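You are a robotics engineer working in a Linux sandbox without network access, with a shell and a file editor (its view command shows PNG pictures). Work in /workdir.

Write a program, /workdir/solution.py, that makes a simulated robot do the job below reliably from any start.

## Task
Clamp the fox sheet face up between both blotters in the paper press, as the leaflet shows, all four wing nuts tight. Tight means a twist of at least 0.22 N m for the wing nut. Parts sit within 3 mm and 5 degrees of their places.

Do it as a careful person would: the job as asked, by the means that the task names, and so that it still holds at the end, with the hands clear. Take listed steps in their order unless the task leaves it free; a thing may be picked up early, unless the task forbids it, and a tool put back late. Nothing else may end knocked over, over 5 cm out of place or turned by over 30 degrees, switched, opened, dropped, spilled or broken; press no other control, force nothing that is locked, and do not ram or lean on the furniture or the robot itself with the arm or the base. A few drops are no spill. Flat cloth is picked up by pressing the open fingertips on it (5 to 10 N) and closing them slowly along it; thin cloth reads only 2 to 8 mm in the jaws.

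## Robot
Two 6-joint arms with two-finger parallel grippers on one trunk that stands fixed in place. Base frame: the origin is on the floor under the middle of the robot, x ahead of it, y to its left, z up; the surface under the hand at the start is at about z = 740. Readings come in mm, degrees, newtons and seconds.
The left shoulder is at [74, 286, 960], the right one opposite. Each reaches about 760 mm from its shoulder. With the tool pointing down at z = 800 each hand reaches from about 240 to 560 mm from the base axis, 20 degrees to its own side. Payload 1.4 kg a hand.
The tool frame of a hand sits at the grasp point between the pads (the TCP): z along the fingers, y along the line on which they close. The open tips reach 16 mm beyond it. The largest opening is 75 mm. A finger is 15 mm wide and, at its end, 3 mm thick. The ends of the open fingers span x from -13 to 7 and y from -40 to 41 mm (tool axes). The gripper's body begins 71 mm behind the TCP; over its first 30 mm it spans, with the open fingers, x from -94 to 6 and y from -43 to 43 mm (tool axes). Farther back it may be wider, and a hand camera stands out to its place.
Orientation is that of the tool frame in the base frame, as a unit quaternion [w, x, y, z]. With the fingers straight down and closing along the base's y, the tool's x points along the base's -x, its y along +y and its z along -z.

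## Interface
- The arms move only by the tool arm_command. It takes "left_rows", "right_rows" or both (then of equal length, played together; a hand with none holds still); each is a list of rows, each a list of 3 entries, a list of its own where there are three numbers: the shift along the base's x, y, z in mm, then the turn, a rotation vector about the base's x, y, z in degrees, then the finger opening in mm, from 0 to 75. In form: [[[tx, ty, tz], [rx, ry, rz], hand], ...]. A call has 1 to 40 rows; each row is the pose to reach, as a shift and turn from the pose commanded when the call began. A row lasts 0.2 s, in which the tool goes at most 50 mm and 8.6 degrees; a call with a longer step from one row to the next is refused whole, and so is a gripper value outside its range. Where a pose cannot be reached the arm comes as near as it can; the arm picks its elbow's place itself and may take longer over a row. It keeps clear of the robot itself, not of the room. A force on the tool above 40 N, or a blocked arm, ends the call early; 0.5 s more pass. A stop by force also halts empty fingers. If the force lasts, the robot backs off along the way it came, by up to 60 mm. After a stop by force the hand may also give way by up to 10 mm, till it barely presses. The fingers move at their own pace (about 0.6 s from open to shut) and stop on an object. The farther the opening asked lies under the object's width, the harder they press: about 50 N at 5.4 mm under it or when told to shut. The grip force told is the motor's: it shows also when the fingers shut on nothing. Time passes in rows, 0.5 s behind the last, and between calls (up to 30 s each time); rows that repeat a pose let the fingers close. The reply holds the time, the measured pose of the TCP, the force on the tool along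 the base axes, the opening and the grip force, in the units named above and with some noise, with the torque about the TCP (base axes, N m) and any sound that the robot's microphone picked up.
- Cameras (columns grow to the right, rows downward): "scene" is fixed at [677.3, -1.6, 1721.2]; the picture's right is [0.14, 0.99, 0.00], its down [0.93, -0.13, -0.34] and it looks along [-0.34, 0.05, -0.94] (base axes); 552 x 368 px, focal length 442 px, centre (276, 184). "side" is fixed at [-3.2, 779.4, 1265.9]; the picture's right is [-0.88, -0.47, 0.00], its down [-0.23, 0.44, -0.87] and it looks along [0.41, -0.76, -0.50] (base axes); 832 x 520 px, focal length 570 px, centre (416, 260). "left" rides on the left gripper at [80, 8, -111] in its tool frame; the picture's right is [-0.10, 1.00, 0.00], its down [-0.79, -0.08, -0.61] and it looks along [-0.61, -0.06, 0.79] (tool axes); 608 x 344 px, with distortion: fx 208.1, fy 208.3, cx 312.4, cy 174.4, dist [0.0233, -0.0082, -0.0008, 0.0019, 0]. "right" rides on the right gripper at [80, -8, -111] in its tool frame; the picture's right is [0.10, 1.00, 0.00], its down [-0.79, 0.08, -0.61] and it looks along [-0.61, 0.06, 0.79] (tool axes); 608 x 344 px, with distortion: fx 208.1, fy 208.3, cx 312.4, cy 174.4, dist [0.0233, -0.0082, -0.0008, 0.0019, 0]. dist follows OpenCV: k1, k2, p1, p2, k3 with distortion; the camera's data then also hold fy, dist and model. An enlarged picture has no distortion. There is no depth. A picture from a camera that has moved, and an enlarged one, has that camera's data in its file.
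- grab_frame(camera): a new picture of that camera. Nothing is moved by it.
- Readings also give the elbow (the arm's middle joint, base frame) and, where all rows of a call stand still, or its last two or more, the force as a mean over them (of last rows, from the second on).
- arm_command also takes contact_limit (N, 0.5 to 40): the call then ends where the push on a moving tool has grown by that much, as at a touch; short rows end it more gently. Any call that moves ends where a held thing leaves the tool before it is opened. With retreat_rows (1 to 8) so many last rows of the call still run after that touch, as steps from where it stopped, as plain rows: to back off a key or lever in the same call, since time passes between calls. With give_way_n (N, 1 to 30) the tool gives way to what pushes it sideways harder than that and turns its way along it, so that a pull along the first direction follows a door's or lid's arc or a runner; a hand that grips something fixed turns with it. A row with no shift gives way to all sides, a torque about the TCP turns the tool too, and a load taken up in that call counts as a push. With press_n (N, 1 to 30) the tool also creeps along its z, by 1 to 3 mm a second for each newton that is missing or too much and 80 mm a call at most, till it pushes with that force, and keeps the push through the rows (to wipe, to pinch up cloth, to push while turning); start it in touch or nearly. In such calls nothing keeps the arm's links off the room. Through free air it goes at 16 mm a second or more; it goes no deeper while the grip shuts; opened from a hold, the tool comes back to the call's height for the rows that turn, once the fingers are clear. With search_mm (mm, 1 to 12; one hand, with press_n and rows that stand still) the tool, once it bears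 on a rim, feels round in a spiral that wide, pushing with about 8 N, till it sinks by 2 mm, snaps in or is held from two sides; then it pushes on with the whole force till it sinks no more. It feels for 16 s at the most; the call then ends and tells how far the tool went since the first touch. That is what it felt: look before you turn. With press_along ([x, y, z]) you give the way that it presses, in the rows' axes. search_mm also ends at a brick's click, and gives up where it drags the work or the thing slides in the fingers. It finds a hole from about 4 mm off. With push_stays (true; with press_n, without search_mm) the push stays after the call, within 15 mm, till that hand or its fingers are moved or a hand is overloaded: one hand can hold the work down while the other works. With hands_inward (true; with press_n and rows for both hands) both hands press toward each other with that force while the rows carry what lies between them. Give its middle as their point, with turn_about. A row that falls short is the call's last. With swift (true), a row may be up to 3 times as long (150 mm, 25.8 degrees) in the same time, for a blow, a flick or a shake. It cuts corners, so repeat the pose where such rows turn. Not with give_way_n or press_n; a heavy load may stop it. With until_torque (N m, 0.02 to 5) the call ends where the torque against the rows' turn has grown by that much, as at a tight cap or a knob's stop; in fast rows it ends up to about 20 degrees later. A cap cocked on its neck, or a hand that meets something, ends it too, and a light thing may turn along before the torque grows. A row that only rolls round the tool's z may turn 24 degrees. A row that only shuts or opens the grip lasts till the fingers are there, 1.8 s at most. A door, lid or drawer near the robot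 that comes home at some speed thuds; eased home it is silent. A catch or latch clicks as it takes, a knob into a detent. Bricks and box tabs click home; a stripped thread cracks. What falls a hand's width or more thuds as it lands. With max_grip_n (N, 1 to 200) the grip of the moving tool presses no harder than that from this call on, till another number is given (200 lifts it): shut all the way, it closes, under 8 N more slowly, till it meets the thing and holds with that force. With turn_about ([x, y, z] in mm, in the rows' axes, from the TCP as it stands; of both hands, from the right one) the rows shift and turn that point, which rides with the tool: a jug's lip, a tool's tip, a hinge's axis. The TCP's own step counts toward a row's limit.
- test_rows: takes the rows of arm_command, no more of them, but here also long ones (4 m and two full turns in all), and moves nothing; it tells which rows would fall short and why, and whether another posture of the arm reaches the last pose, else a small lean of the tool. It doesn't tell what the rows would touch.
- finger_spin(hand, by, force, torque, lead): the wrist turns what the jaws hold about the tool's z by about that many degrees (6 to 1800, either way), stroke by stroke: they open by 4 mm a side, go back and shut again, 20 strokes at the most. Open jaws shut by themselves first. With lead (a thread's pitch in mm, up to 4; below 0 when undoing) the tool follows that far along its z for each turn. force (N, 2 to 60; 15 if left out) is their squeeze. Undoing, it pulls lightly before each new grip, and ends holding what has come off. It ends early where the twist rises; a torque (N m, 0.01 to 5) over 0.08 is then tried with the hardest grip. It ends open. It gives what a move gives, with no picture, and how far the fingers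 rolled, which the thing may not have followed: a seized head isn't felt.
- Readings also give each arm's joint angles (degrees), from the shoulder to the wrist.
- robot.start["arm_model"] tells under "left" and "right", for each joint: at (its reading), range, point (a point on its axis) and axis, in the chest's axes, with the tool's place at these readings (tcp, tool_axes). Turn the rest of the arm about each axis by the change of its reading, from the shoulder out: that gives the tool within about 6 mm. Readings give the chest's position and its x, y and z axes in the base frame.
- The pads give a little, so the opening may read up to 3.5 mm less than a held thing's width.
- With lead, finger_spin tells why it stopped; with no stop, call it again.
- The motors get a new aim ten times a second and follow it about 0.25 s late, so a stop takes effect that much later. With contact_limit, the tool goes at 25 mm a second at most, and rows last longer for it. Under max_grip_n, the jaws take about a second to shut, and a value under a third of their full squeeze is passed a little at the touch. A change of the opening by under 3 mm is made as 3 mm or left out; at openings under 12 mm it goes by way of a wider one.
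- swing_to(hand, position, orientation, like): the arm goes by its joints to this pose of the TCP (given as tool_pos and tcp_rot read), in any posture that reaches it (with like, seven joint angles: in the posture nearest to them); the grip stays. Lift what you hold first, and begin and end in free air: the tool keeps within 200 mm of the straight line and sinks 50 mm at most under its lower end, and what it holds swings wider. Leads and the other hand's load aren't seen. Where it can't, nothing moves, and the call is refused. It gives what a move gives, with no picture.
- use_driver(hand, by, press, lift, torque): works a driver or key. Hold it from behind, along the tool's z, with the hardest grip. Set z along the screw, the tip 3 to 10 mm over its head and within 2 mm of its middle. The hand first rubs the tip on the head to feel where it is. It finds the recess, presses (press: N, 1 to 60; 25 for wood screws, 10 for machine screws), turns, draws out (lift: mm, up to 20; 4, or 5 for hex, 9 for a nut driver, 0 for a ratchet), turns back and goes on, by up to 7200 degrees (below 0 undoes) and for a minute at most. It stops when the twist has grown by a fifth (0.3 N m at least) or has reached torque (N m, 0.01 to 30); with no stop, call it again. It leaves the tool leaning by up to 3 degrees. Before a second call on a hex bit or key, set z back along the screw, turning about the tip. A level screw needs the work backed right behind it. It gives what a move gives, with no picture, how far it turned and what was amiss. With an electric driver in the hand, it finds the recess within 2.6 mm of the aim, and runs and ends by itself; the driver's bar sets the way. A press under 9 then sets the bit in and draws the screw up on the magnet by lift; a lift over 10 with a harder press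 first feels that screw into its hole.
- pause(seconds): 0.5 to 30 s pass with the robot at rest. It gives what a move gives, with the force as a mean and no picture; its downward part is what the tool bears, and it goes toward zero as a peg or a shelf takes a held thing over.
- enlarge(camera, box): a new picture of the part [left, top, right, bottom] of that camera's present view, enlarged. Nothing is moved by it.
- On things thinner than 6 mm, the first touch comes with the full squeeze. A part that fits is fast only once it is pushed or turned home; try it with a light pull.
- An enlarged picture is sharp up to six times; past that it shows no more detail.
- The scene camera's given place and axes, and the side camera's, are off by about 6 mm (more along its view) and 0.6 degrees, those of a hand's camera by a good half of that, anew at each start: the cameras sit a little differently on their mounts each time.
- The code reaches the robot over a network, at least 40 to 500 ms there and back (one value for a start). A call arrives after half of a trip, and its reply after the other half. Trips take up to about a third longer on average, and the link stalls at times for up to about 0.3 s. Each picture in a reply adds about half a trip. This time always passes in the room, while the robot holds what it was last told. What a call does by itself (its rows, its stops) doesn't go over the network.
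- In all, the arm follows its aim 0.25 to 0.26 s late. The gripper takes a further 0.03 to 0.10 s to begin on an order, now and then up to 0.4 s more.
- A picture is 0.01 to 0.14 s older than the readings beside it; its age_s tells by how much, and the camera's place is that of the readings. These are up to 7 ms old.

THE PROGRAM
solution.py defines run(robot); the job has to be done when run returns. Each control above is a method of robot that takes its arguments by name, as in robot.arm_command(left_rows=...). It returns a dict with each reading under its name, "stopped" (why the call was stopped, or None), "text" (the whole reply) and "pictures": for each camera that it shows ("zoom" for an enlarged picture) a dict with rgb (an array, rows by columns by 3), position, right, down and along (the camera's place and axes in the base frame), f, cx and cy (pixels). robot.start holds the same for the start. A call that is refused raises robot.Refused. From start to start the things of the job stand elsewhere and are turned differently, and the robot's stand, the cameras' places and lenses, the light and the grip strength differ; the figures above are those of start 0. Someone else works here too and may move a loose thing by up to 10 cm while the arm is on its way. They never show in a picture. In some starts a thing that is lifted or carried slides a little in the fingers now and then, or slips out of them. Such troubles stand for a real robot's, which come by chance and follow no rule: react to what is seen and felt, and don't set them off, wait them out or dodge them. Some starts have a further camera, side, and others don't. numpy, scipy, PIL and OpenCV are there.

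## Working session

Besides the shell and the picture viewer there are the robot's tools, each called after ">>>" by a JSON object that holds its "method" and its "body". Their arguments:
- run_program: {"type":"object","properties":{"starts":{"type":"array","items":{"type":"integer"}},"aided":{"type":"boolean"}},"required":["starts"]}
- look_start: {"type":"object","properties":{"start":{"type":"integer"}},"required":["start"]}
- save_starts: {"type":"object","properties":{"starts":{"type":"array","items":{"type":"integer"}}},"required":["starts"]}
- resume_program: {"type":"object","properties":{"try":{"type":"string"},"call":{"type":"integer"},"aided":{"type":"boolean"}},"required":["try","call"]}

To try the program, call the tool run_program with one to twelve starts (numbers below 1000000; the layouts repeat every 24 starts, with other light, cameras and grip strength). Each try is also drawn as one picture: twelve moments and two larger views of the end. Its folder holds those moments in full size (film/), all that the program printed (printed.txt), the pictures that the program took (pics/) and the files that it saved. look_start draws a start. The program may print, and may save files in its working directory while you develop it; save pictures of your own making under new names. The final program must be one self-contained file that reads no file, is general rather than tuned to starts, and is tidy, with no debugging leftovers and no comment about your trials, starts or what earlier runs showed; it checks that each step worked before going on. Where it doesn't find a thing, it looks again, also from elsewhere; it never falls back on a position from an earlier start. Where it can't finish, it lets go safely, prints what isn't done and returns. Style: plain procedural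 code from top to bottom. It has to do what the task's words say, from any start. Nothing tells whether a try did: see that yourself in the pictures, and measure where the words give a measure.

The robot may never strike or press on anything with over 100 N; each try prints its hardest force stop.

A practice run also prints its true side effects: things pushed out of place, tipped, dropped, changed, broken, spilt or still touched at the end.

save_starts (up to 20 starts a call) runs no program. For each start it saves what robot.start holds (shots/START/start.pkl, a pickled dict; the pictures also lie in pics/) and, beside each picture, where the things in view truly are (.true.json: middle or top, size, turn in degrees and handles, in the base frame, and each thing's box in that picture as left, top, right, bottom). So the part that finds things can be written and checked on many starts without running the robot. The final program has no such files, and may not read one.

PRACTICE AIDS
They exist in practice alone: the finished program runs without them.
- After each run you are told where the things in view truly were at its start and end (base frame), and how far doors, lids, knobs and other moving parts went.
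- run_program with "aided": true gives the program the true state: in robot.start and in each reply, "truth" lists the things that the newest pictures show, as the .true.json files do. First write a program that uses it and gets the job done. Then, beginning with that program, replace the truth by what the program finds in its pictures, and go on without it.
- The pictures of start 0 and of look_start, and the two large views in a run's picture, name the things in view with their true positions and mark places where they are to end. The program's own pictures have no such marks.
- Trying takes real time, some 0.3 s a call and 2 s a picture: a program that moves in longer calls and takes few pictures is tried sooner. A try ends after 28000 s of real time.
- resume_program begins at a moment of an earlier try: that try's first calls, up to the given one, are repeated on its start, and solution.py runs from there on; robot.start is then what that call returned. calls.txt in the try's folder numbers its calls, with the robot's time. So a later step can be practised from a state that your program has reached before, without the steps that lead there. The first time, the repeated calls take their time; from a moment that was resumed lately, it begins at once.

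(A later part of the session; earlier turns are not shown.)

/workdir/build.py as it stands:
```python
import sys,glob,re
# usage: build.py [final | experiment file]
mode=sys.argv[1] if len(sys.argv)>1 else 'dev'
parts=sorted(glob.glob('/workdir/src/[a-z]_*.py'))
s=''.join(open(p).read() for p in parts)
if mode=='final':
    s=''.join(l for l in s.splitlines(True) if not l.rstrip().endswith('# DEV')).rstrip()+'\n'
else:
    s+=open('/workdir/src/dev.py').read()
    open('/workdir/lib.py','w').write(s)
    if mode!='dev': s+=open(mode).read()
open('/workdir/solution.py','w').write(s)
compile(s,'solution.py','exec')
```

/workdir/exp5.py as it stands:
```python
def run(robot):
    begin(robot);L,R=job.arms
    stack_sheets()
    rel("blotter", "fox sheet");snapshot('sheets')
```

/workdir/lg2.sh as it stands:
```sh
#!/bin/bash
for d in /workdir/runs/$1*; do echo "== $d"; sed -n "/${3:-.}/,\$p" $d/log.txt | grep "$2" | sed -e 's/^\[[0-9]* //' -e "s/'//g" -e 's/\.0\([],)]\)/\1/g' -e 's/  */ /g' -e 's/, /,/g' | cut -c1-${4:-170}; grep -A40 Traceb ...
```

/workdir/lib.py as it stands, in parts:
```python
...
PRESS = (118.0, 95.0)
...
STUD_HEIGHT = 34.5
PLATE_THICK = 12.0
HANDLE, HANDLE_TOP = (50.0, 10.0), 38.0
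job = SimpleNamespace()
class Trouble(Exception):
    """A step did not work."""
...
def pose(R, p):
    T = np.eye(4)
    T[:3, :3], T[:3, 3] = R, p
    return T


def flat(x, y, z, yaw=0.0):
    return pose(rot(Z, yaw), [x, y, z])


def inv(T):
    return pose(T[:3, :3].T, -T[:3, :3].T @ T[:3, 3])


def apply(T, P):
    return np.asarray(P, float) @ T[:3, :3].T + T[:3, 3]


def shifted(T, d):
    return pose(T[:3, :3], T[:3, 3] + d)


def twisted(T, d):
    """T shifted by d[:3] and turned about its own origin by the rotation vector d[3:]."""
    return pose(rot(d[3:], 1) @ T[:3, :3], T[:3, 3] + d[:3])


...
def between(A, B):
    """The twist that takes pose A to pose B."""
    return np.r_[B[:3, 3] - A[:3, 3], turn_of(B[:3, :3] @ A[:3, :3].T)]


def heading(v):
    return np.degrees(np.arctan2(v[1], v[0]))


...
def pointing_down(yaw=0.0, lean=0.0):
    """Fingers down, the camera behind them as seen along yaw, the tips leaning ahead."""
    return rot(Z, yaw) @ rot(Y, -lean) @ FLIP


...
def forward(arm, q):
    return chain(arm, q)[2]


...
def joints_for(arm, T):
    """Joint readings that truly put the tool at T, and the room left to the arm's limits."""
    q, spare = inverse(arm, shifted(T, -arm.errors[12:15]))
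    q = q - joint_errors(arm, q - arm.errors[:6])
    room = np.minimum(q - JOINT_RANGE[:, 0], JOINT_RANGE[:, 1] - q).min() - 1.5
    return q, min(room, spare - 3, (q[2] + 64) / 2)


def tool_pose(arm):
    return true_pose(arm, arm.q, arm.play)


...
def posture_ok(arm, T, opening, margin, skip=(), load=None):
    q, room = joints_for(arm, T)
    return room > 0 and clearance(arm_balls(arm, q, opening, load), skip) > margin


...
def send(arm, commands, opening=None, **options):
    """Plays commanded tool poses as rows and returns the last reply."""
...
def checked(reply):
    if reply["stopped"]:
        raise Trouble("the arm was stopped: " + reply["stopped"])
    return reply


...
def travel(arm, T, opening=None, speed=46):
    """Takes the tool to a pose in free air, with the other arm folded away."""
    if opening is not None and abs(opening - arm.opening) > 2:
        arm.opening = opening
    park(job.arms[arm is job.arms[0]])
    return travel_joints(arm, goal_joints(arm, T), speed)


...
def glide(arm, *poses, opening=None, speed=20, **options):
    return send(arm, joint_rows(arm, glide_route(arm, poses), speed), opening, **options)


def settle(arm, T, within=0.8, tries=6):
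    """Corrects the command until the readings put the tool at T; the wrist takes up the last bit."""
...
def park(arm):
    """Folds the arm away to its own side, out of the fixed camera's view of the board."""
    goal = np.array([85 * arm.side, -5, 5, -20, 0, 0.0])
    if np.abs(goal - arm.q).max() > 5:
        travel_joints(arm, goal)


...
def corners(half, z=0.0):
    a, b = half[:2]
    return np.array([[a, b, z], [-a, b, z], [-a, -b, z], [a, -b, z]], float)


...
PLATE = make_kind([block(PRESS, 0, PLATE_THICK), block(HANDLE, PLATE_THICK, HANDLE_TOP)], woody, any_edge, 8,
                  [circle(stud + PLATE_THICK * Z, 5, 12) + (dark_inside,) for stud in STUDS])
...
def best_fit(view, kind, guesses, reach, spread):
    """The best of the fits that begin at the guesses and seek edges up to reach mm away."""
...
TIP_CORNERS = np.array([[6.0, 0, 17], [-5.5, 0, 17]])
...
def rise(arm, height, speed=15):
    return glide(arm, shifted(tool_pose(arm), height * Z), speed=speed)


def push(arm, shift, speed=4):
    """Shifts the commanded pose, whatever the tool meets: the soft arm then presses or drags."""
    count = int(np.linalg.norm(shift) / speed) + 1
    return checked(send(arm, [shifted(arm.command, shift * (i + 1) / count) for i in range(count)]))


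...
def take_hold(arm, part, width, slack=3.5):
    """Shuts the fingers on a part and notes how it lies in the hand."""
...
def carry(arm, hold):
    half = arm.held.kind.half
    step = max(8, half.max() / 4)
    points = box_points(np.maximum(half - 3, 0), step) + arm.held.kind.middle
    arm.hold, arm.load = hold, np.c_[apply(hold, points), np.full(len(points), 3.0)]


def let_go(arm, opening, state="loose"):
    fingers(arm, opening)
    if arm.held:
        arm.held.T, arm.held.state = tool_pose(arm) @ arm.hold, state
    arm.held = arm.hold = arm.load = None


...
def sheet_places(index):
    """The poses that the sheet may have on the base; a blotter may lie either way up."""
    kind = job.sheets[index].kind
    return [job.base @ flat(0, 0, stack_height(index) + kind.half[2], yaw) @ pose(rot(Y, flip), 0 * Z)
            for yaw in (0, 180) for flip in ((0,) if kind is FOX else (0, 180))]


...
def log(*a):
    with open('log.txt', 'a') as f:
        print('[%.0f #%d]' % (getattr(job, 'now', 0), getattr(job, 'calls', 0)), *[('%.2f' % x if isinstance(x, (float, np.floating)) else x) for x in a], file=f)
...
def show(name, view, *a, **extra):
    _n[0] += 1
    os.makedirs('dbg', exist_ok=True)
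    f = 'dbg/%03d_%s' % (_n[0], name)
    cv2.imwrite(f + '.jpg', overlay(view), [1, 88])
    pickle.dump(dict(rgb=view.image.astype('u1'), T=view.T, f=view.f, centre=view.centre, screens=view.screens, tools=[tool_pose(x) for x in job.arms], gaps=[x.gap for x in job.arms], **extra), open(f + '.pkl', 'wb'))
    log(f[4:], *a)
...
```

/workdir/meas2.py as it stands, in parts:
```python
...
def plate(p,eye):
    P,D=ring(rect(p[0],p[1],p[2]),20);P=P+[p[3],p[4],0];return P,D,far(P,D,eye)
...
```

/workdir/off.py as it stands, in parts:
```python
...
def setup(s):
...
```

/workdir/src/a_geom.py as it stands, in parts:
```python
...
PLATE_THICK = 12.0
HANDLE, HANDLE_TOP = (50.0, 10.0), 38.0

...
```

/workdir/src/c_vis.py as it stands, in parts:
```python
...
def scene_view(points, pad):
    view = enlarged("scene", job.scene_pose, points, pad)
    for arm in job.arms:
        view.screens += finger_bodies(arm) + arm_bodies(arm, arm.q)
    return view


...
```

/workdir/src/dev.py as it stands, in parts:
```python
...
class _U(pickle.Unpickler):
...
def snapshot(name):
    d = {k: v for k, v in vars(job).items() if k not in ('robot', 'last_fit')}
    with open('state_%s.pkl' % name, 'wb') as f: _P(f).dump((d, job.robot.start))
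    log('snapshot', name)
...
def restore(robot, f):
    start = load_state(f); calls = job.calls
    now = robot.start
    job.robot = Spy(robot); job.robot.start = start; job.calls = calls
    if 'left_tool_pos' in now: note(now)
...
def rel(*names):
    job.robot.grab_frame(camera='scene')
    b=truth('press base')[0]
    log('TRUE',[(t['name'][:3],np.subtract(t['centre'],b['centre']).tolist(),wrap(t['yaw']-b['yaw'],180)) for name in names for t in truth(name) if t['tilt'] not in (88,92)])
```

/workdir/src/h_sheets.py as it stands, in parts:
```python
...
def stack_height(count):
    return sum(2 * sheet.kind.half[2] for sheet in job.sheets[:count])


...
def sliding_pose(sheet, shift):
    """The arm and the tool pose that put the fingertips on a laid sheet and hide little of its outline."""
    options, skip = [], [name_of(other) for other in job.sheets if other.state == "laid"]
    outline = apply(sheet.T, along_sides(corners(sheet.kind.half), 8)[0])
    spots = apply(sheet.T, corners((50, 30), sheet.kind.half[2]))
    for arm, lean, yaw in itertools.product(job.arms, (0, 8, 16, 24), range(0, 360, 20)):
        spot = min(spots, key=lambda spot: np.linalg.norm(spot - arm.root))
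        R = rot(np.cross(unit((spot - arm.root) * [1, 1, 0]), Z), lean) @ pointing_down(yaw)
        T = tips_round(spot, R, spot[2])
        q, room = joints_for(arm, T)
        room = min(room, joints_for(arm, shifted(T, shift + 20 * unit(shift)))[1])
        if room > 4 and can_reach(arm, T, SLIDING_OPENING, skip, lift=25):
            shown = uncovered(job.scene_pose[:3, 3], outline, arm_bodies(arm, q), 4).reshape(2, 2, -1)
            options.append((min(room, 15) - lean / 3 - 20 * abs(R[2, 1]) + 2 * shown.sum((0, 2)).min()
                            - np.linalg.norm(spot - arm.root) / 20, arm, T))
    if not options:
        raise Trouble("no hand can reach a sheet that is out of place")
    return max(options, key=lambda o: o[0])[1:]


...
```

>>> {"method": "run_program", "body": {"starts": [0,8,22,14], "aided": true}}

```text
start 0: the program ran to its end; ended at 335 s after 228 calls; force stops 0; side effects: none; picture: runs/027_start0/film.png
truly, at the start (base frame, mm): press base middle [503.0, 34.0, 776.0], turned -87.0 degrees; blotter middle [483.0, -158.0, 815.0], turned 90.0 degrees; fox sheet middle [483.0, -111.0, 805.0], turned -90.0 degrees; blotter middle [483.0, -208.0, 815.0], turned 90.0 degrees; press plate middle [469.0, 273.0, 767.0], turned -3.0 degrees; spacer washer middle [349.0, 74.0, 752.0], turned 48.0 degrees; spacer washer middle [344.0, 22.0, 752.0], turned -143.0 degrees; spacer washer middle [281.0, 168.0, 752.0], turned 123.0 degrees; spacer washer middle [295.0, 432.0, 752.0], turned 133.0 degrees; wing nut middle [342.0, -73.0, 756.0], turned 87.0 degrees; wing nut middle [326.0, -122.0, 758.0], turned 175.0 degrees; wing nut middle [326.0, -184.0, 758.0], turned -170.0 degrees; wing nut middle [326.0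, -246.0, 758.0], turned -155.0 degrees; press drawing board middle [438.0, 100.0, 744.0], turned -90.0 degrees; sheet holder middle [483.0, -160.0, 762.0], turned -90.0 degrees
truly, at the end (base frame, mm): press base middle [503.0, 34.0, 776.0], turned -87.0 degrees; blotter middle [502.0, 35.0, 771.0], turned -87.0 degrees; fox sheet middle [504.0, 34.0, 772.0], turned -87.0 degrees; blotter middle [504.0, 34.0, 774.0], turned -87.0 degrees; press plate middle [469.0, 273.0, 767.0], turned -3.0 degrees; spacer washer middle [349.0, 74.0, 752.0], turned 48.0 degrees; spacer washer middle [344.0, 22.0, 752.0], turned -143.0 degrees; spacer washer middle [281.0, 168.0, 752.0], turned 123.0 degrees; spacer washer middle [295.0, 432.0, 752.0], turned 133.0 degrees; wing nut middle [342.0, -75.0, 756.0], turned 87.0 degrees; wing nut middle [326.0, -122.0, 758.0], turned 175.0 degrees; wing nut middle [326.0, -184.0, 758.0], turned -170.0 degrees; wing nut middle [326.0, -246.0, 758.0], turned -155.0 degrees; folded shirt middle [403.0, -645.0, 771.0], turned -89.0 degrees; folded shirt middle [413.0, -641.0, 750.0], turned -91.0 degrees

start 8: the program ran to its end; ended at 205 s after 157 calls; force stops 0; side effects: none; picture: runs/027_start8/film.png
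truly, at the start (base frame, mm): press base middle [558.0, 200.0, 776.0], turned -90.0 degrees; blotter middle [583.0, -58.0, 815.0], turned 90.0 degrees; fox sheet middle [583.0, -11.0, 805.0], turned -90.0 degrees; blotter middle [583.0, -108.0, 815.0], turned 90.0 degrees; press plate middle [573.0, 455.0, 767.0], turned -90.0 degrees; spacer washer middle [413.0, 586.0, 752.0], turned -165.0 degrees; spacer washer middle [395.0, 281.0, 752.0], turned 165.0 degrees; spacer washer middle [489.0, 329.0, 752.0], turned 115.0 degrees; spacer washer middle [382.0, 441.0, 752.0], turned 9.0 degrees; wing nut middle [405.0, 55.0, 756.0], turned 138.0 degrees; wing nut middle [412.0, -34.0, 756.0], turned 92.0 degrees; wing nut middle [426.0, -84.0, 758.0], turned -170.0 degrees; wing nut middle [426.0, -146.0, 758.0], turned -155.0 degrees; folded shirt middle [503.0, -544.0, 771.0], turned -89.0 degrees; folded shirt middle [513.0, -540.0, 750.0], turned -91.0 degrees; press drawing board middle [538.0, 200.0, 744.0], turned -90.0 degrees
truly, at the end (base frame, mm): press base middle [558.0, 200.0, 776.0], turned -90.0 degrees; blotter middle [558.0, 201.0, 771.0], turned -88.0 degrees; fox sheet middle [557.0, 200.0, 772.0], turned -91.0 degrees; blotter middle [559.0, 200.0, 774.0], turned -90.0 degrees; press plate middle [573.0, 455.0, 767.0], turned -90.0 degrees; spacer washer middle [413.0, 586.0, 752.0], turned -165.0 degrees; spacer washer middle [395.0, 281.0, 752.0], turned 165.0 degrees; spacer washer middle [489.0, 329.0, 752.0], turned 115.0 degrees; spacer washer middle [382.0, 441.0, 752.0], turned 9.0 degrees; wing nut middle [407.0, 54.0, 756.0], turned 138.0 degrees; wing nut middle [412.0, -36.0, 756.0], turned 92.0 degrees; wing nut middle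 [426.0, -84.0, 758.0], turned -170.0 degrees; wing nut middle [426.0, -146.0, 758.0], turned -155.0 degrees

start 22: the program ran to its end; ended at 282 s after 241 calls; force stops 0; side effects: none; picture: runs/027_start22/film.png
truly, at the start (base frame, mm): press base middle [433.0, 144.0, 776.0], turned 179.0 degrees; blotter middle [483.0, -108.0, 815.0], turned 90.0 degrees; fox sheet middle [483.0, -61.0, 805.0], turned -90.0 degrees; blotter middle [483.0, -158.0, 815.0], turned 90.0 degrees; press plate middle [498.0, 431.0, 767.0], turned -170.0 degrees; spacer washer middle [325.0, 481.0, 752.0], turned -121.0 degrees; spacer washer middle [351.0, 336.0, 752.0], turned 56.0 degrees; spacer washer middle [300.0, 223.0, 752.0], turned -87.0 degrees; spacer washer middle [274.0, 388.0, 750.0], turned 90.0 degrees; wing nut middle [334.0, -38.0, 756.0], turned -6.0 degrees; wing nut middle [326.0, -72.0, 758.0], turned 175.0 degrees; wing nut middle [326.0, -134.0, 758.0], turned -170.0 degrees; wing nut middle [326.0, -180.0, 756.0], turned -162.0 degrees; press drawing board middle [438.0, 150.0, 744.0], turned -90.0 degrees; folded shirt middle [403.0, -595.0, 771.0], turned -89.0 degrees; folded shirt middle [413.0, -590.0, 750.0], turned -91.0 degrees
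truly, at the end (base frame, mm): press base middle [433.0, 144.0, 776.0], turned 179.0 degrees; blotter middle [433.0, 145.0, 771.0], turned 179.0 degrees; fox sheet middle [433.0, 143.0, 772.0], turned 179.0 degrees; blotter middle [432.0, 144.0, 774.0], turned -177.0 degrees; press plate middle [498.0, 431.0, 767.0], turned -170.0 degrees; spacer washer middle [325.0, 481.0, 752.0], turned -121.0 degrees; spacer washer middle [351.0, 336.0, 752.0], turned 56.0 degrees; spacer washer middle [300.0, 223.0, 752.0], turned -87.0 degrees; spacer washer middle [274.0, 388.0, 750.0], turned 90.0 degrees; wing nut middle [337.0, -39.0, 756.0], turned -6.0 degrees; wing nut middle [326.0, -72.0, 758.0], turned 175.0 degrees; wing nut middle [326.0, -134.0, 758.0], turned -170.0 degrees; wing nut middle [328.0, -179.0, 756.0], turned -163.0 degrees; folded shirt middle [403.0, -595.0, 771.0], turned -89.0 degrees; folded shirt middle [413.0, -590.0, 750.0], turned -91.0 degrees

start 14: the program ran to its end; ended at 351 s after 250 calls; force stops 0; side effects: none; picture: runs/027_start14/film.png
truly, at the start (base frame, mm): press base middle [508.0, 0.0, 776.0], turned -90.0 degrees; blotter middle [533.0, -258.0, 815.0], turned 90.0 degrees; fox sheet middle [533.0, -211.0, 805.0], turned -90.0 degrees; blotter middle [533.0, -308.0, 815.0], turned 90.0 degrees; press plate middle [549.0, 335.0, 767.0], turned -2.0 degrees; spacer washer middle [329.0, 111.0, 752.0], turned -10.0 degrees; spacer washer middle [392.0, 127.0, 752.0], turned -15.0 degrees; spacer washer middle [446.0, 125.0, 752.0], turned 70.0 degrees; spacer washer middle [371.0, 316.0, 752.0], turned -23.0 degrees; wing nut middle [376.0, -160.0, 758.0], turned 160.0 degrees; wing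 nut middle [354.0, -243.0, 756.0], turned 154.0 degrees; wing nut middle [376.0, -284.0, 758.0], turned -170.0 degrees; wing nut middle [376.0, -346.0, 758.0], turned -155.0 degrees; sheet holder middle [533.0, -260.0, 762.0], turned -90.0 degrees; press drawing board middle [488.0, 0.0, 744.0], turned -90.0 degrees
truly, at the end (base frame, mm): press base middle [508.0, 0.0, 776.0], turned -90.0 degrees; blotter middle [509.0, 0.0, 771.0], turned -90.0 degrees; fox sheet middle [509.0, 1.0, 772.0], turned -91.0 degrees; blotter middle [509.0, 0.0, 774.0], turned -89.0 degrees; press plate middle [549.0, 335.0, 767.0], turned -2.0 degrees; spacer washer middle [329.0, 111.0, 752.0], turned -10.0 degrees; spacer washer middle [392.0, 127.0, 752.0], turned -15.0 degrees; spacer washer middle [446.0, 125.0, 752.0], turned 70.0 degrees; spacer washer middle [371.0, 316.0, 752.0], turned -23.0 degrees; wing nut middle [376.0, -160.0, 758.0], turned 160.0 degrees; wing nut middle [356.0, -244.0, 756.0], turned 154.0 degrees; wing nut middle [376.0, -284.0, 758.0], turned -170.0 degrees; wing nut middle [376.0, -346.0, 758.0], turned -155.0 degrees
```

```bash
cd /workdir && ./lg2.sh 027 'PLAN\|TRUE\|slid\|snapshot sheets' 'snapshot cal' | sed 's/(blo,\[[-0-9]*,[-0-9]*,39\],[-0-9]*)//'
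```

```text
== /workdir/runs/027_start0
#49] PLAN right 60 [-0.21 -0.98 0. ]
#70] TRUE [(blo,[-3,16,-5],0)]
#71] slide with left [ 0. 0. -1.] [-0.5 -0.87 0. ] [-2.15 16.15 -0.09]
#92] slid [16.1,16.1,15.8,15.5,11.2,5.9,3.6,3.4,-0.6] [ 2.05 -0.35 -0.6 ]
#96] TRUE [(blo,[2,0,-5],0)]
#97] slide with left [ 0. 0. -1.] [-0.5 -0.87 0. ] [ 1.9 1.4 -0.06]
#112] slid [1.3,1.2,1.2,0.9,0.8,0.4] [ 1.6 -1.5 -0.03]
#116] TRUE [(blo,[2,-1,-5],0)]
#117] slide with left [ 0. 0. -1.] [-0.5 -0.87 0. ] [ 1.6 -1.5 -0.12]
#144] slid [2.3,2.3,2.3,2.3,2.3,2.3,2.3,2.3,2.2,2.1,1.8,-1.8] [-1.25 1.35 -0.03]
#148] TRUE [(blo,[-1,1,-5],0)]
#149] PLAN right 36 [-0.21 -0.98 0. ]
#170] TRUE [(blo,[-1,1,-5],0),,(fox,[-1,2,-4],0)]
#171] slide with left [ 0. 0. -1.] [-0.5 -0.87 0. ] [-1.45 2. -0.27]
#186] slid [2.5,2.3,2.3,1.3,0.7,-0.2] [ 0.55 0.15 -0.36]
#190] TRUE [(blo,[-1,1,-5],0),,(fox,[1,0,-4],0)]
#192] PLAN right 36 [-0.21 -0.98 0. ]
#210] TRUE [(blo,[-1,1,-5],0),(blo,[1,1,-2],0),(fox,[1,0,-4],0)]
#211] slide with left [ 0. 0. -1.] [-0.5 -0.87 0. ] [1.15 1.45 0. ]
#222] slid [1.9,1.9,1.9,0.4] [ 1.15 -0.4 0.51]
#226] TRUE [(blo,[-1,1,-5],0),(blo,[1,0,-2],0),(fox,[1,0,-4],0)]
#228] TRUE [(blo,[-1,1,-5],0),(blo,[1,0,-2],0),(fox,[1,0,-4],0)]
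#228] snapshot sheets
== /workdir/runs/027_start14
#50] PLAN right 36 [-0.21 -0.98 0. ]
#72] TRUE [(blo,[-1,-5,-5],0)]
#73] slide with left [ 0. 0. -1.] [0.17 0.98 0. ] [-1.15 -5. -0.33]
#91] slid [4.8,4.6,4.5,4.2,1.1,0.9,-0.8] [ 3.05 0.15 -0.96]
#95] TRUE [(blo,[3,0,-5],-1)]
#96] slide with left [ 0. 0. -1.] [0.17 0.98 0. ] [ 3.2 0.15 -0.96]
#124] slid [3.2,3.2,3.2,3.2,3.2,3.2,3.2,3.2,3,1.2,1,-1.4] [-1.4 -0.85 -0.6 ]
#128] TRUE [(blo,[-1,0,-5],-1)]
#129] slide with left [ 0. 0. -1.] [0.17 0.98 0. ] [-1.55 -1. -0.42]
#140] slid [1.6,1.6,1.6,-2] [ 1.3 1.75 -0.36]
#144] TRUE [(blo,[1,2,-5],-1)]
#145] slide with left [ 0. 0. -1.] [0.17 0.98 0. ] [ 1.3 1.75 -0.45]
#160] slid [2.3,2.1,2.1,2.1,2.2,0.2] [ 1.3 -0.7 -0.15]
#164] TRUE [(blo,[1,0,-5],-1)]
#165] PLAN right 36 [-0.21 -0.98 0. ]
#185] TRUE [(blo,[1,0,-5],-1),,(fox,[-2,1,-4],-1)]
#186] slide with right [ 0. 0. -1.] [-0.5 0.87 0. ] [-1.55 0.45 -1.2 ]
#199] slid [1.6,1.6,1.6,0.9,-0.7] [ 1. 1. -1.11]
#203] TRUE [(blo,[1,0,-5],0),,(fox,[1,1,-4],-1)]
#205] PLAN right 36 [-0.21 -0.98 0. ]
#223] TRUE [(blo,[1,0,-5],0),(blo,[2,15,-2],0),(fox,[1,1,-4],-1)]
#224] slide with left [ 0. 0. -1.] [0.17 0.98 0. ] [ 1.55 14.3 0. ]
#244] slid [14.1,14.2,12.2,7.4,3.3,1.4,1.3,-0.4] [ 0.75 -0.45 1.77]
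#248] TRUE [(blo,[1,0,-5],0),(blo,[1,0,-2],1),(fox,[1,1,-4],-1)]
#250] TRUE [(blo,[1,0,-5],0),(blo,[1,0,-2],1),(fox,[1,1,-4],-1)]
#250] snapshot sheets
== /workdir/runs/027_start22
#52] PLAN right 36 [-0.21 -0.98 0. ]
#68] TRUE [(blo,[1,0,-5],0)]
#69] slide with left [ 0. 0. -1.] [-0.5 0.87 0. ] [-1.15 -1.45 0.12]
#94] slid [2,2,2,2,2.1,2.1,2.1,2.1,2.1,2.1,-1.3] [ 1.15 0.7 -0.3 ]
#98] TRUE [(blo,[0,1,-5],0)]
#99] slide with left [ 0. 0. -1.] [-0.5 0.87 0. ] [ 1.3 1.15 -0.03]
#122] slid [1.5,1.5,1.5,1.4,1.4,1.3,0.7,0.7,0.6,0.3] [ 0.85 -0.45 -1.17]
#126] TRUE [(blo,[0,1,-5],0)]
#127] PLAN left 36 [-0.59 -0.81 0. ]
#145] TRUE [(blo,[0,1,-5],0),(fox,[4,0,-4],-1)]
#146] slide with left [ 0. 0. -1.] [-0.5 -0.87 0. ] [ 0. -3.85 -0.69]
#169] slid [4,4,4,4,3.8,3.8,3.4,0.5,0.5,-0.3] [-0.45 0.3 -0.27]
#173] TRUE [(blo,[0,1,-5],0),(fox,[0,0,-4],0)]
#175] PLAN right 36 [-0.21 -0.98 0. ]
#195] TRUE [(blo,[0,1,-5],0),(blo,[10,-1,-2],-1),(fox,[0,0,-4],0)]
#196] slide with left [ 0. 0. -1.] [-0.77 0.64 0. ] [ -0.85 -10.15 -0.69]
#219] slid [10.2,10.2,10.2,9.7,3.1,3,2,0.9,0.6,-3.2] [4.4 2.8 3.84]
#223] TRUE [(blo,[0,1,-5],0),(blo,[-3,4,-2],4),(fox,[0,0,-4],0)]
#224] slide with left [ 0. 0. -1.] [-0.5 -0.87 0. ] [4.1 2.8 3.66]
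#235] slid [5.5,4.9,1.4,-0] [-0.5 0.65 3.48]
#239] TRUE [(blo,[0,1,-5],0),(blo,[-1,0,-2],4),(fox,[0,-1,-4],0)]
#241] TRUE [(blo,[0,1,-5],0),(blo,[-1,0,-2],4),(fox,[0,-1,-4],0)]
#241] snapshot sheets
== /workdir/runs/027_start8
#53] PLAN right 36 [-0.59 -0.81 0. ]
#74] TRUE [(blo,[5,-2,-5],2)]
#75] slide with left [ 0. 0. -1.] [-0.77 -0.64 0. ] [ 5.15 -2.3 1.62]
#92] slid [5.6,5.7,5.6,5.5,5.5,3.1,0.2] [0.7 1. 1.95]
#96] TRUE [(blo,[0,1,-5],2)]
#97] PLAN right 36 [-0.59 -0.81 0. ]
#118] TRUE [(blo,[0,1,-5],2),,(fox,[-1,0,-4],-1)]
#120] PLAN right 36 [-0.59 -0.81 0. ]
#137] TRUE [(blo,[0,1,-5],2),(blo,[-1,-4,-2],0),(fox,[-1,0,-4],-1)]
#138] slide with left [ 0. 0. -1.] [-0.77 -0.64 0. ] [-1.3 -4. 0. ]
#151] slid [3.9,3.5,1.5,1,-0.4] [ 0.85 0.15 -0.39]
#155] TRUE [(blo,[0,1,-5],2),(blo,[1,0,-2],0),(fox,[-1,0,-4],-1)]
#157] TRUE [(blo,[0,1,-5],2),(blo,[1,0,-2],0),(fox,[-1,0,-4],-1)]
#157] snapshot sheets
```

```bash
cd /workdir && cat off.py t3.py && sed -i 's/corners((50, 30), sheet.kind.half\[2\])/corners((30, 18), sheet.kind.half[2])/' src/h_sheets.py && cat > src/i_plate.py <<'E'
# ---------------------------------------------------------------- plate

HANDLE_OPENING = 50


def plate_place():
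    return job.base @ flat(0, 0, stack_height(3))


def handle_grips():
    """Tool poses in the plate's axes that hold the handle over the middle, each with its lean."""
    grips = []
    for yaw, lean in itertools.product((0, 180), range(-20, 51, 5)):
        R = pointing_down(yaw, lean)
        T = pose(R, 27 * Z - R @ [-2, 0, 5])
        grips.append((shifted(T, max(0, PLATE_THICK + 4 - apply(T, TIP_CORNERS)[:, 2].min()) * Z), lean))
    return grips


def room_along(arm, poses):
    return min(joints_for(arm, T)[1] for T in poses)


def plan_plate():
    """The arm, the grip and the place with which the plate can be both taken and laid."""
    options = []
    for arm, (grip, lean), yaw in itertools.product(job.arms, handle_grips(), (0, 180)):
        place = plate_place() @ flat(0, 0, 0, yaw)
        ends = [job.plate.T @ grip, place @ grip]
        room = room_along(arm, ends + [shifted(T, 65 * Z) for T in ends])
        if room > 1 and all(posture_ok(arm, T, HANDLE_OPENING, 1, ["handle", "plate"]) for T in ends):
            options.append((min(room, 18) - abs(lean) / 4, arm, grip, place))
    if not options:
        raise Trouble("no hand can bring the plate to the press")
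    log("plate room", max(o[0] for o in options))  # DEV
    return max(options, key=lambda o: o[0])[1:]


def take_handle(arm, grip):
    travel(arm, shifted(job.plate.T @ grip, 45 * Z), HANDLE_OPENING)
    seen, found = best_fit(scene_view(apply(job.plate.T, corners(PRESS)), 30), PLATE, [job.plate.T], 6,
                           [10, 10, 0.5, 0.5, 0.5, 3])
    log("plate seen", between(job.plate.T, seen), found)  # DEV
    if found < 0.45:
        raise Trouble("the plate is not where it was seen")
    job.plate.T = seen
    settle(arm, shifted(seen @ grip, 45 * Z), 3)
    checked(glide(arm, seen @ grip, speed=10))
    settle(arm, seen @ grip, 1.5)
    take_hold(arm, job.plate, 2 * HANDLE[1])


def see_held_plate(arm, reach):
    expected = tool_pose(arm) @ arm.hold
    view = scene_view(apply(expected, corners(PRESS)), 25)
    T, found = best_fit(view, PLATE, [expected], reach, [10, 10, 0.02, 0.3, 0.3, 3])
    show("plate", view, between(expected, T), found)  # DEV
    if found < 0.45:
        raise Trouble("the plate is not in the hand as it was")
    carry(arm, inv(tool_pose(arm)) @ T)


def wiggle(arm, radius, twist, sink, rows=16):
    """Circles the commanded pose outward and back to the middle, turning to and fro and sinking."""
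    commands = []
    for i in range(1, rows + 1):
        size, phase = np.sin(np.pi * i / rows), i * np.pi / 3
        shift = [size * radius * np.cos(phase), size * radius * np.sin(phase), -sink * min(1, 2 * i / rows)]
        commands.append(twisted(arm.command, np.r_[shift, 0, 0, size * twist * np.sin(0.63 * phase)]))
    return checked(send(arm, commands))


def height_over(arm, place):
    return (tool_pose(arm) @ arm.hold)[2, 3] - place[2, 3]


def lower_plate(arm, place):
    """Brings the plate's holes over the studs and lets it down on them; tells whether it went on."""
    tips = STUD_HEIGHT - stack_height(3)
    above = shifted(place, (tips + 6) * Z)
    for _ in range(4):
        settle(arm, above @ inv(arm.hold), 0.8, 4)
        see_held_plate(arm, 5)
        off = between(tool_pose(arm) @ arm.hold, above)
        log("hover", off, arm.sag)  # DEV
        if np.hypot(*off[:2]) < 1 and abs(off[5]) < 0.5:
            break
    checked(glide(arm, shifted(place, (tips - 6) * Z) @ inv(arm.hold), speed=3))
    for radius in (3, 5, 8):
        log("lower", height_over(arm, place) - tips, arm.force)  # DEV
        if height_over(arm, place) < tips - 8:
            break
        wiggle(arm, radius, radius / 3, 5)
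    log("lower", height_over(arm, place) - tips, arm.force)  # DEV
    if height_over(arm, place) > tips - 8:
        checked(rise(arm, 15, 5))
        return False
    push(arm, -(height_over(arm, place) + 5) * Z, 3)
    for _ in range(4):
        before = height_over(arm, place)
        wiggle(arm, 2, 0.5, 5, 8)
        log("seat", height_over(arm, place), arm.force)  # DEV
        if before - height_over(arm, place) < 0.7 and before < 4:
            return True
    checked(rise(arm, tips + 10, 5))
    return False


def lay_plate():
    arm, grip, place = plan_plate()
    log("PLAN", arm.name, grip[:3, 2])  # DEV
    take_handle(arm, grip)
    arm.sag_limit = 3
    checked(rise(arm, 55, 10))
    travel(arm, shifted(place, 65 * Z) @ inv(arm.hold), speed=30)
    see_held_plate(arm, 12)
    checked(glide(arm, shifted(place, 50 * Z) @ inv(arm.hold), speed=8))
    if not any(lower_plate(arm, place) for _ in range(4)):
        raise Trouble("the plate does not go on the studs")
    arm.sag_limit, arm.sag = 0.4, np.zeros(6)
    checked(send(arm, [forward(arm, arm.q)]))
    let_go(arm, HANDLE_OPENING, "laid")
    job.plate.T = place
    checked(rise(arm, 45))


E
python3 build.py
```

```text
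# offline job state from the saved truth
from lib import *
import json,glob,lib
class FR:
    Refused=Exception
def things(s):
    d={}
    for f in glob.glob(f'shots/{s}/pics/*.true.json'):
        t=json.load(open(f));th=t if isinstance(t,list) else t.get('things',t)
        for x in th: d[(x['name'],tuple(x['centre']))]=x
    return list(d.values())
def setup(s):
    r=FR();r.start=pickle.load(open(f'shots/{s}/start.pkl','rb'));job.robot=r
    job.arms=[make_arm('left'),make_arm('right')];note(r.start)
    for a in job.arms: a.q=np.array([85*a.side,-5,5,-20,0,0.]);a.command=forward(a,a.q)
    job.scene_pose=camera_pose(r.start['pictures']['scene'])
    th=things(s);g=lambda n:[x for x in th if x['name']==n]
    h=dict(centre=np.add(g('fox sheet')[0]['centre'],[0,-49,0]),yaw=-90);job.board=flat(h['centre'][0]-45,h['centre'][1]+260,748,0)
    b=g('press base')[0];job.base=flat(*b['centre'][:2],BASE_Z,b['yaw']+90)
    job.base=job.base@flat(0,0,0,0 if b['size'][0]<b['size'][1] else 90)
    p=g('press plate')[0];job.plate=new_part(PLATE,flat(*p['centre'][:2],748,p['yaw']+(90 if p['size'][0]<p['size'][1] else 0)))
    job.rack=flat(*h['centre'][:2],748,h['yaw']+90)
    job.sheets=[new_part(k,slot_pose(job.rack,i),'racked') for i,(k,_,_) in enumerate(SLOTS)]
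    job.washers=[]
    for w in g('spacer washer'):
        c=np.array(w['centre']);T=flat(*c)
        if w.get('tilt',0)>10:
            l=apply(inv(job.board),c);ax=int(np.argmax(np.abs(l[:2])-BOARD));dn=job.board[:3,ax]*np.sign(l[ax])
            T=pose(rot(np.cross(Z,dn),w['tilt']),c)
        job.washers.append(new_part(WASHER,T))
    job.nuts=[]
    for n in g('wing nut'):
        c=n['centre']
        job.nuts.append(new_part(NUT,flat(c[0],c[1],748+8,n['yaw'])@pose(rot(X,-90),-10*Y) if n.get('tilt',0)>45 else flat(c[0],c[1],748,n['yaw'])))
lib.log=lambda *a:print(*[('%.1f'%x if isinstance(x,(float,np.floating)) else x) for x in a])
from off import *
import time
for s in range(24):
    setup(s);out=[]
    for i in range(3):
        try:
            arm,grip,place,tilt=plan_sheet(i);out.append('%s t%d l%d'%(arm.name[0],tilt,np.degrees(np.arcsin(grip[0,2]))))
            sh=job.sheets[i];arm.q=joints_for(arm,shifted(sh.T@grip,50*Z))[0];sh.state='held';arm.held=sh;carry(arm,inv(grip));arm.opening=0
            t=time.time();r=plan(arm,joints_for(arm,shifted(propped(place,sh.kind,tilt),30*Z)@grip)[0]);pts=[arm.q]+r
            c=min(clearance(np.array([arm_balls(arm,q,0,arm.load) for q in np.linspace(a,b,30)])) for a,b in zip(pts,pts[1:]))
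            out[-1]+=' r%d c%d %.1fs'%(len(r),c,time.time()-t)
            arm.q=np.array([85*arm.side,-5,5,-20,0,0.]);arm.load=None
        except Trouble as e: out.append('NONE '+str(e));place=sheet_places(i)[0]
        job.sheets[i].T=place;job.sheets[i].state='laid'
        for j in ([0] if i==0 else [0,1] if i==1 else []):
            try: arm,T=sliding_pose(j);out.append('[%s%d/%d]'%(arm.name[0],np.degrees(np.arccos(-T[2,2]-1e-9))+.5,np.degrees(T[2,1])))
            except Trouble: out.append('[NONE]')
    print(s,*out)
```

```bash
cd /workdir && cat >> off.py <<'E'
def after_sheets():
    for i,sh in enumerate(job.sheets): sh.T=sheet_places(i)[0];sh.state='laid'
E
cat > t5.py <<'E'
from off import *
for s in range(24):
    setup(s);after_sheets()
    try:
        lib.log=lambda *a:print(s,'%.0f'%a[1],end=' ')
        arm,grip,place=plan_plate();print(arm.name,'lean %.0f'%np.degrees(np.arcsin(abs(grip[0,2]))), joints_for(arm,job.plate.T@grip)[0].round(),joints_for(arm,place@grip)[0].round())
    except Trouble as e: print(s,'NONE',job.plate.T[:2,3],heading(job.plate.T[:3,0]),job.base[:2,3],heading(job.base[:3,0]))
E
python3 t5.py; python3 -c "
import json;t=json.load(open('shots/0/pics/000_scene.true.json'))
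for x in t['things']:
    if x['name'] in('press base','press plate'):print(x)"
```

```text
0 12 left lean 25 [ -9.  43.   2. -42.  25.  96.] [-33.  50. -18. -53.  14.  34.]
1 14 left lean 15 [ 19.  53. -18. -49.  -5. -18.] [-13.  44.  -8. -51.   3.  12.]
2 6 left lean 45 [ 17.  59. -24. -53.  42.  66.] [ -16.   28.   32. -104.   11.   11.]
3 10 left lean 30 [ 12.  54. -16. -68.  -4.  -7.] [-18.  46.  -7. -67.   9.  16.]
4 14 left lean 15 [ 13.  53. -17. -50.  -5. -19.] [-19.  47. -13. -48.   5.  18.]
5 10 left lean 30 [ 21.  57. -22. -62. -13. -24.] [-16.  45.  -6. -68.   8.  13.]
6 10 left lean 30 [ -6.  38.  14. -82.   3.   5.] [-37.  52. -20. -57.  18.  33.]
7 13 left lean 20 [  7.  44.  -0. -64.  -2.  -7.] [-25.  47. -13. -53.   8.  24.]
8 12 left lean 25 [ 18.  56. -21. -59.  -7. -16.] [-12.  46. -10. -61.   5.  11.]
9 13 left lean 20 [  7.  44.  -0. -64.  -2.  -7.] [-25.  47. -13. -53.   8.  24.]
10 9 left lean 35 [ 28.  57. -23. -54.  30.  55.] [-13.  40.   6. -80.   7.  11.]
11 13 left lean 20 [  5.  39.   8. -55.  18.  67.] [-38.  50. -19. -48.  12.  37.]
12 14 left lean 0 [ 26.  59. -28. -31.  -0. -86.] [-13.  48. -13. -35.  -0.  13.]
13 17 left lean 5 [  7.  47.  -6. -46.  -1.  -7.] [-25.  50. -19. -36.   2.  25.]
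14 7 left lean 30 [ -2.  59. -28. -31.  30.  90.] [-37.  52. -20. -57.  17.  33.]
15 12 left lean 25 [  1.  40.   8. -73.  -0.  -1.] [-31.  49. -15. -56.  13.  29.]
16 14 left lean 15 [ -0.  50. -12. -37.  15.  94.] [-32.  47. -13. -47.   8.  31.]
17 13 left lean 20 [  7.  44.  -0. -64.  -2.  -7.] [-25.  47. -13. -53.   8.  24.]
18 14 left lean 15 [ 13.  50. -12. -53.  -3. -12.] [-19.  47. -13. -48.   5.  18.]
19 14 left lean 15 [ -1.  52. -15. -35.  15.  93.] [-32.  47. -13. -47.   8.  31.]
20 13 left lean 20 [  7.  44.  -1. -44.  20.  86.] [-36.  49. -16. -49.  12.  35.]
21 9 left lean 35 [ -6.  38.  16. -89.   5.   7.] [-30.  52. -17. -66.  17.  25.]
22 18 left lean 0 [ 11.  51. -12. -38.  -0. -91.] [-28.  41.  -2. -40.  -0. -63.]
23 12 left lean 25 [ 12.  52. -15. -62.  -5. -11.] [-16.  42.  -3. -65.   0.   1.]
{'name': 'press base', 'centre': [503.0, 34.0, 776.0], 'size': [190.0, 236.0, 57.0], 'yaw': -87.0, 'tilt': 0, 'foot_top_z': [748.0, 805.0], 'box': [222, 199, 331, 324]}
{'name': 'press plate', 'centre': [469.0, 273.0, 767.0], 'size': [190.0, 236.0, 38.0], 'yaw': -3.0, 'tilt': 0, 'foot_top_z': [748.0, 786.0], 'box': [319, 182, 440, 277]}
```

```bash
cd /workdir && cat >> src/dev.py <<'E'

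def resume(robot, name):
    import glob
    best = None
    for f in sorted(glob.glob('/workdir/runs/*/state_%s.pkl' % name))[::-1][:60]:
        d, _ = _U(open(f, 'rb')).load()
        miss = abs(d['now'] - robot.start['time_s'])
        if best is None or miss < best[0]: best = (miss, f)
        if miss < 0.01: break
    restore(robot, best[1]); log('RESUMED', best[1][14:], best[0])
E
sed -i 's/rel("blotter", "fox sheet");snapshot(.sheets.)/rel("blotter", "fox sheet");snapshot("sheets")/' exp5.py
cat > exp6.py <<'E'
def run(robot):
    resume(robot,'sheets');L,R=job.arms
    lay_plate();park(L)
    rel("press plate","blotter","fox sheet");snapshot('plate')
E
python3 build.py exp6.py
```

```text
(no output)
```

>>> {"method": "resume_program", "body": {"try": "runs/027_start8", "call": 157, "aided": true}}

```text
start 8: the program crashed; ended at 213 s after 5 calls; force stops 0; side effects: press lid is still touched; picture: runs/028_start8/film.png
truly, at the start (base frame, mm): press base middle [558.0, 200.0, 776.0], turned -90.0 degrees; blotter middle [583.0, -58.0, 815.0], turned 90.0 degrees; fox sheet middle [583.0, -11.0, 805.0], turned -90.0 degrees; blotter middle [583.0, -108.0, 815.0], turned 90.0 degrees; press plate middle [573.0, 455.0, 767.0], turned -90.0 degrees; spacer washer middle [413.0, 586.0, 752.0], turned -165.0 degrees; spacer washer middle [395.0, 281.0, 752.0], turned 165.0 degrees; spacer washer middle [489.0, 329.0, 752.0], turned 115.0 degrees; spacer washer middle [382.0, 441.0, 752.0], turned 9.0 degrees; wing nut middle [405.0, 55.0, 756.0], turned 138.0 degrees; wing nut middle [412.0, -34.0, 756.0], turned 92.0 degrees; wing nut middle [426.0, -84.0, 758.0], turned -170.0 degrees; wing nut middle [426.0, -146.0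, 758.0], turned -155.0 degrees; folded shirt middle [503.0, -544.0, 771.0], turned -89.0 degrees; folded shirt middle [513.0, -540.0, 750.0], turned -91.0 degrees; press drawing board middle [538.0, 200.0, 744.0], turned -90.0 degrees
truly, at the end (base frame, mm): press base middle [558.0, 200.0, 776.0], turned -90.0 degrees; blotter middle [558.0, 201.0, 771.0], turned -88.0 degrees; fox sheet middle [557.0, 200.0, 772.0], turned -91.0 degrees; blotter middle [559.0, 200.0, 774.0], turned -90.0 degrees; press plate middle [572.0, 457.0, 767.0], turned -91.0 degrees; spacer washer middle [413.0, 586.0, 752.0], turned -165.0 degrees; spacer washer middle [395.0, 281.0, 752.0], turned 165.0 degrees; spacer washer middle [489.0, 329.0, 752.0], turned 115.0 degrees; spacer washer middle [382.0, 441.0, 752.0], turned 9.0 degrees; wing nut middle [407.0, 54.0, 756.0], turned 138.0 degrees; wing nut middle [412.0, -36.0, 756.0], turned 92.0 degrees; wing nut middle [426.0, -84.0, 758.0], turned -170.0 degrees; wing nut middle [426.0, -146.0, 758.0], turned -155.0 degrees; press drawing board middle [538.0, 200.0, 744.0], turned -90.0 degrees; leaflet middle [835.0, 197.0, 873.0], turned -91.0 degrees
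Traceback (most recent call last):
  File "solution.py", line 1699, in run
    lay_plate();park(L)
    ~~~~~~~~~^^
  File "solution.py", line 1594, in lay_plate
    take_handle(arm, grip)
    ~~~~~~~~~~~^^^^^^^^^^^
  File "solution.py", line 1532, in take_handle
    take_hold(arm, job.plate, 2 * HANDLE[1])
    ~~~~~~~~~^^^^^^^^^^^^^^^^^^^^^^^^^^^^^^^
  File "solution.py", line 1195, in take_hold
    raise Trouble("the fingers did not close on the part as they should")
<run_path>.Trouble: the fingers did not close on the part as they should
```

>>> {"method": "resume_program", "body": {"try": "runs/027_start14", "call": 250, "aided": true}}

```text
start 14: the program crashed; ended at 359 s after 4 calls; force stops 0; side effects: press lid is still touched; picture: runs/029_start14/film.png
truly, at the start (base frame, mm): press base middle [508.0, 0.0, 776.0], turned -90.0 degrees; blotter middle [533.0, -258.0, 815.0], turned 90.0 degrees; fox sheet middle [533.0, -211.0, 805.0], turned -90.0 degrees; blotter middle [533.0, -308.0, 815.0], turned 90.0 degrees; press plate middle [549.0, 335.0, 767.0], turned -2.0 degrees; spacer washer middle [329.0, 111.0, 752.0], turned -10.0 degrees; spacer washer middle [392.0, 127.0, 752.0], turned -15.0 degrees; spacer washer middle [446.0, 125.0, 752.0], turned 70.0 degrees; spacer washer middle [371.0, 316.0, 752.0], turned -23.0 degrees; wing nut middle [376.0, -160.0, 758.0], turned 160.0 degrees; wing nut middle [354.0, -243.0, 756.0], turned 154.0 degrees; wing nut middle [376.0, -284.0, 758.0], turned -170.0 degrees; wing nut middle [376.0, -346.0, 758.0], turned -155.0 degrees; sheet holder middle [533.0, -260.0, 762.0], turned -90.0 degrees; press drawing board middle [488.0, 0.0, 744.0], turned -90.0 degrees
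truly, at the end (base frame, mm): press base middle [508.0, 0.0, 776.0], turned -90.0 degrees; blotter middle [509.0, 0.0, 771.0], turned -90.0 degrees; fox sheet middle [509.0, 1.0, 772.0], turned -91.0 degrees; blotter middle [509.0, 0.0, 774.0], turned -89.0 degrees; press plate middle [550.0, 335.0, 767.0], turned -2.0 degrees; spacer washer middle [329.0, 111.0, 752.0], turned -10.0 degrees; spacer washer middle [392.0, 127.0, 752.0], turned -15.0 degrees; spacer washer middle [446.0, 125.0, 752.0], turned 70.0 degrees; spacer washer middle [371.0, 316.0, 752.0], turned -23.0 degrees; wing nut middle [376.0, -160.0, 758.0], turned 160.0 degrees; wing nut middle [356.0, -244.0, 756.0], turned 154.0 degrees; wing nut middle [376.0, -284.0, 758.0], turned -170.0 degrees; wing nut middle [376.0, -346.0, 758.0], turned -155.0 degrees; leaflet middle [783.0, 116.0, 873.0], turned -93.0 degrees; press drawing board middle [488.0, 0.0, 744.0], turned -90.0 degrees
Traceback (most recent call last):
  File "solution.py", line 1699, in run
    lay_plate();park(L)
    ~~~~~~~~~^^
  File "solution.py", line 1594, in lay_plate
    take_handle(arm, grip)
    ~~~~~~~~~~~^^^^^^^^^^^
  File "solution.py", line 1532, in take_handle
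    take_hold(arm, job.plate, 2 * HANDLE[1])
    ~~~~~~~~~^^^^^^^^^^^^^^^^^^^^^^^^^^^^^^^
  File "solution.py", line 1195, in take_hold
    raise Trouble("the fingers did not close on the part as they should")
<run_path>.Trouble: the fingers did not close on the part as they should
```

```bash
cd /workdir && ./lg2.sh 028 . ; ./lg2.sh 029 .
```

```text
== /workdir/runs/028_start8
#157] RESUMED 027_start8/state_sheets.pkl 0.70
#157] plate room 13.00
#157] PLAN left [ 0.34 0. -0.94]
#159] plate seen [ 0.33 3.53 0.1 0.01 -0.34 0.38] 0.51
#162] gap 21.80 20.00
<run_path>.Trouble: the fingers did not close on the part as they should
== /workdir/runs/029_start14
#250] RESUMED 027_start14/state_sheets.pkl 1.00
#250] plate room 10.50
#250] PLAN left [ 0.5 0. -0.87]
#252] plate seen [ 0.13 -0.1 0.06 0.06 -0.04 -0. ] 0.93
#254] gap 21.80 20.00
<run_path>.Trouble: the fingers did not close on the part as they should
```

```bash
cd /workdir && sed -i 's/HANDLE, HANDLE_TOP = (50.0, 10.0), 38.0/HANDLE, HANDLE_TOP = (50.0, 11.0), 38.0/' src/a_geom.py && sed -i 's/    log("plate seen", between(job.plate.T, seen), found)  # DEV/    show("plate", job.last_fit[0], between(job.plate.T, seen), found)  # DEV/' src/i_plate.py && sed -i 's/if miss < 0.01: break/if miss < 1.2: break/' src/dev.py && python3 build.py exp6.py
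```

```text
(no output)
```

>>> {"method": "resume_program", "body": {"try": "runs/027_start8", "call": 157, "aided": true}}

```text
start 8: the program crashed; ended at 316 s after 65 calls; force stops 0; side effects: press lid is still touched; picture: runs/030_start8/film.png
truly, at the start (base frame, mm): press base middle [558.0, 200.0, 776.0], turned -90.0 degrees; blotter middle [583.0, -58.0, 815.0], turned 90.0 degrees; fox sheet middle [583.0, -11.0, 805.0], turned -90.0 degrees; blotter middle [583.0, -108.0, 815.0], turned 90.0 degrees; press plate middle [573.0, 455.0, 767.0], turned -90.0 degrees; spacer washer middle [413.0, 586.0, 752.0], turned -165.0 degrees; spacer washer middle [395.0, 281.0, 752.0], turned 165.0 degrees; spacer washer middle [489.0, 329.0, 752.0], turned 115.0 degrees; spacer washer middle [382.0, 441.0, 752.0], turned 9.0 degrees; wing nut middle [405.0, 55.0, 756.0], turned 138.0 degrees; wing nut middle [412.0, -34.0, 756.0], turned 92.0 degrees; wing nut middle [426.0, -84.0, 758.0], turned -170.0 degrees; wing nut middle [426.0, -146.0, 758.0], turned -155.0 degrees; folded shirt middle [503.0, -544.0, 771.0], turned -89.0 degrees; folded shirt middle [513.0, -540.0, 750.0], turned -91.0 degrees; press drawing board middle [538.0, 200.0, 744.0], turned -90.0 degrees
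truly, at the end (base frame, mm): press base middle [566.0, 146.0, 776.0], turned -115.0 degrees; blotter middle [567.0, 147.0, 771.0], turned -113.0 degrees; blotter middle [567.0, 144.0, 774.0], turned -113.0 degrees; press plate middle [558.0, 200.0, 831.0], turned -89.0 degrees; spacer washer middle [413.0, 586.0, 752.0], turned -165.0 degrees; spacer washer middle [395.0, 281.0, 752.0], turned 165.0 degrees; spacer washer middle [489.0, 329.0, 752.0], turned 115.0 degrees; spacer washer middle [382.0, 441.0, 752.0], turned 9.0 degrees; wing nut middle [407.0, 54.0, 756.0], turned 138.0 degrees; wing nut middle [412.0, -36.0, 756.0], turned 92.0 degrees; wing nut middle [426.0, -84.0, 758.0], turned -170.0 degrees; wing nut middle [426.0, -146.0, 758.0], turned -155.0 degrees; press drawing board middle [538.0, 200.0, 744.0], turned -90.0 degrees; leaflet middle [835.0, 197.0, 873.0], turned -91.0 degrees; sheet holder middle [583.0, -63.0, 762.0], turned -91.0 degrees
Traceback (most recent call last):
  File "solution.py", line 1699, in run
    lay_plate();park(L)
    ~~~~~~~~~^^
  File "solution.py", line 1600, in lay_plate
    if not any(lower_plate(arm, place) for _ in range(4)):
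           ~~~^^^^^^^^^^^^^^^^^^^^^^^^^^^^^^^^^^^^^^^^^^^
  File "solution.py", line 1600, in <genexpr>
    if not any(lower_plate(arm, place) for _ in range(4)):
               ~~~~~~~~~~~^^^^^^^^^^^^
  File "solution.py", line 1565, in lower_plate
    see_held_plate(arm, 5)
    ~~~~~~~~~~~~~~^^^^^^^^
  File "solution.py", line 1541, in see_held_plate
    raise Trouble("the plate is not in the hand as it was")
<run_path>.Trouble: the plate is not in the hand as it was
```

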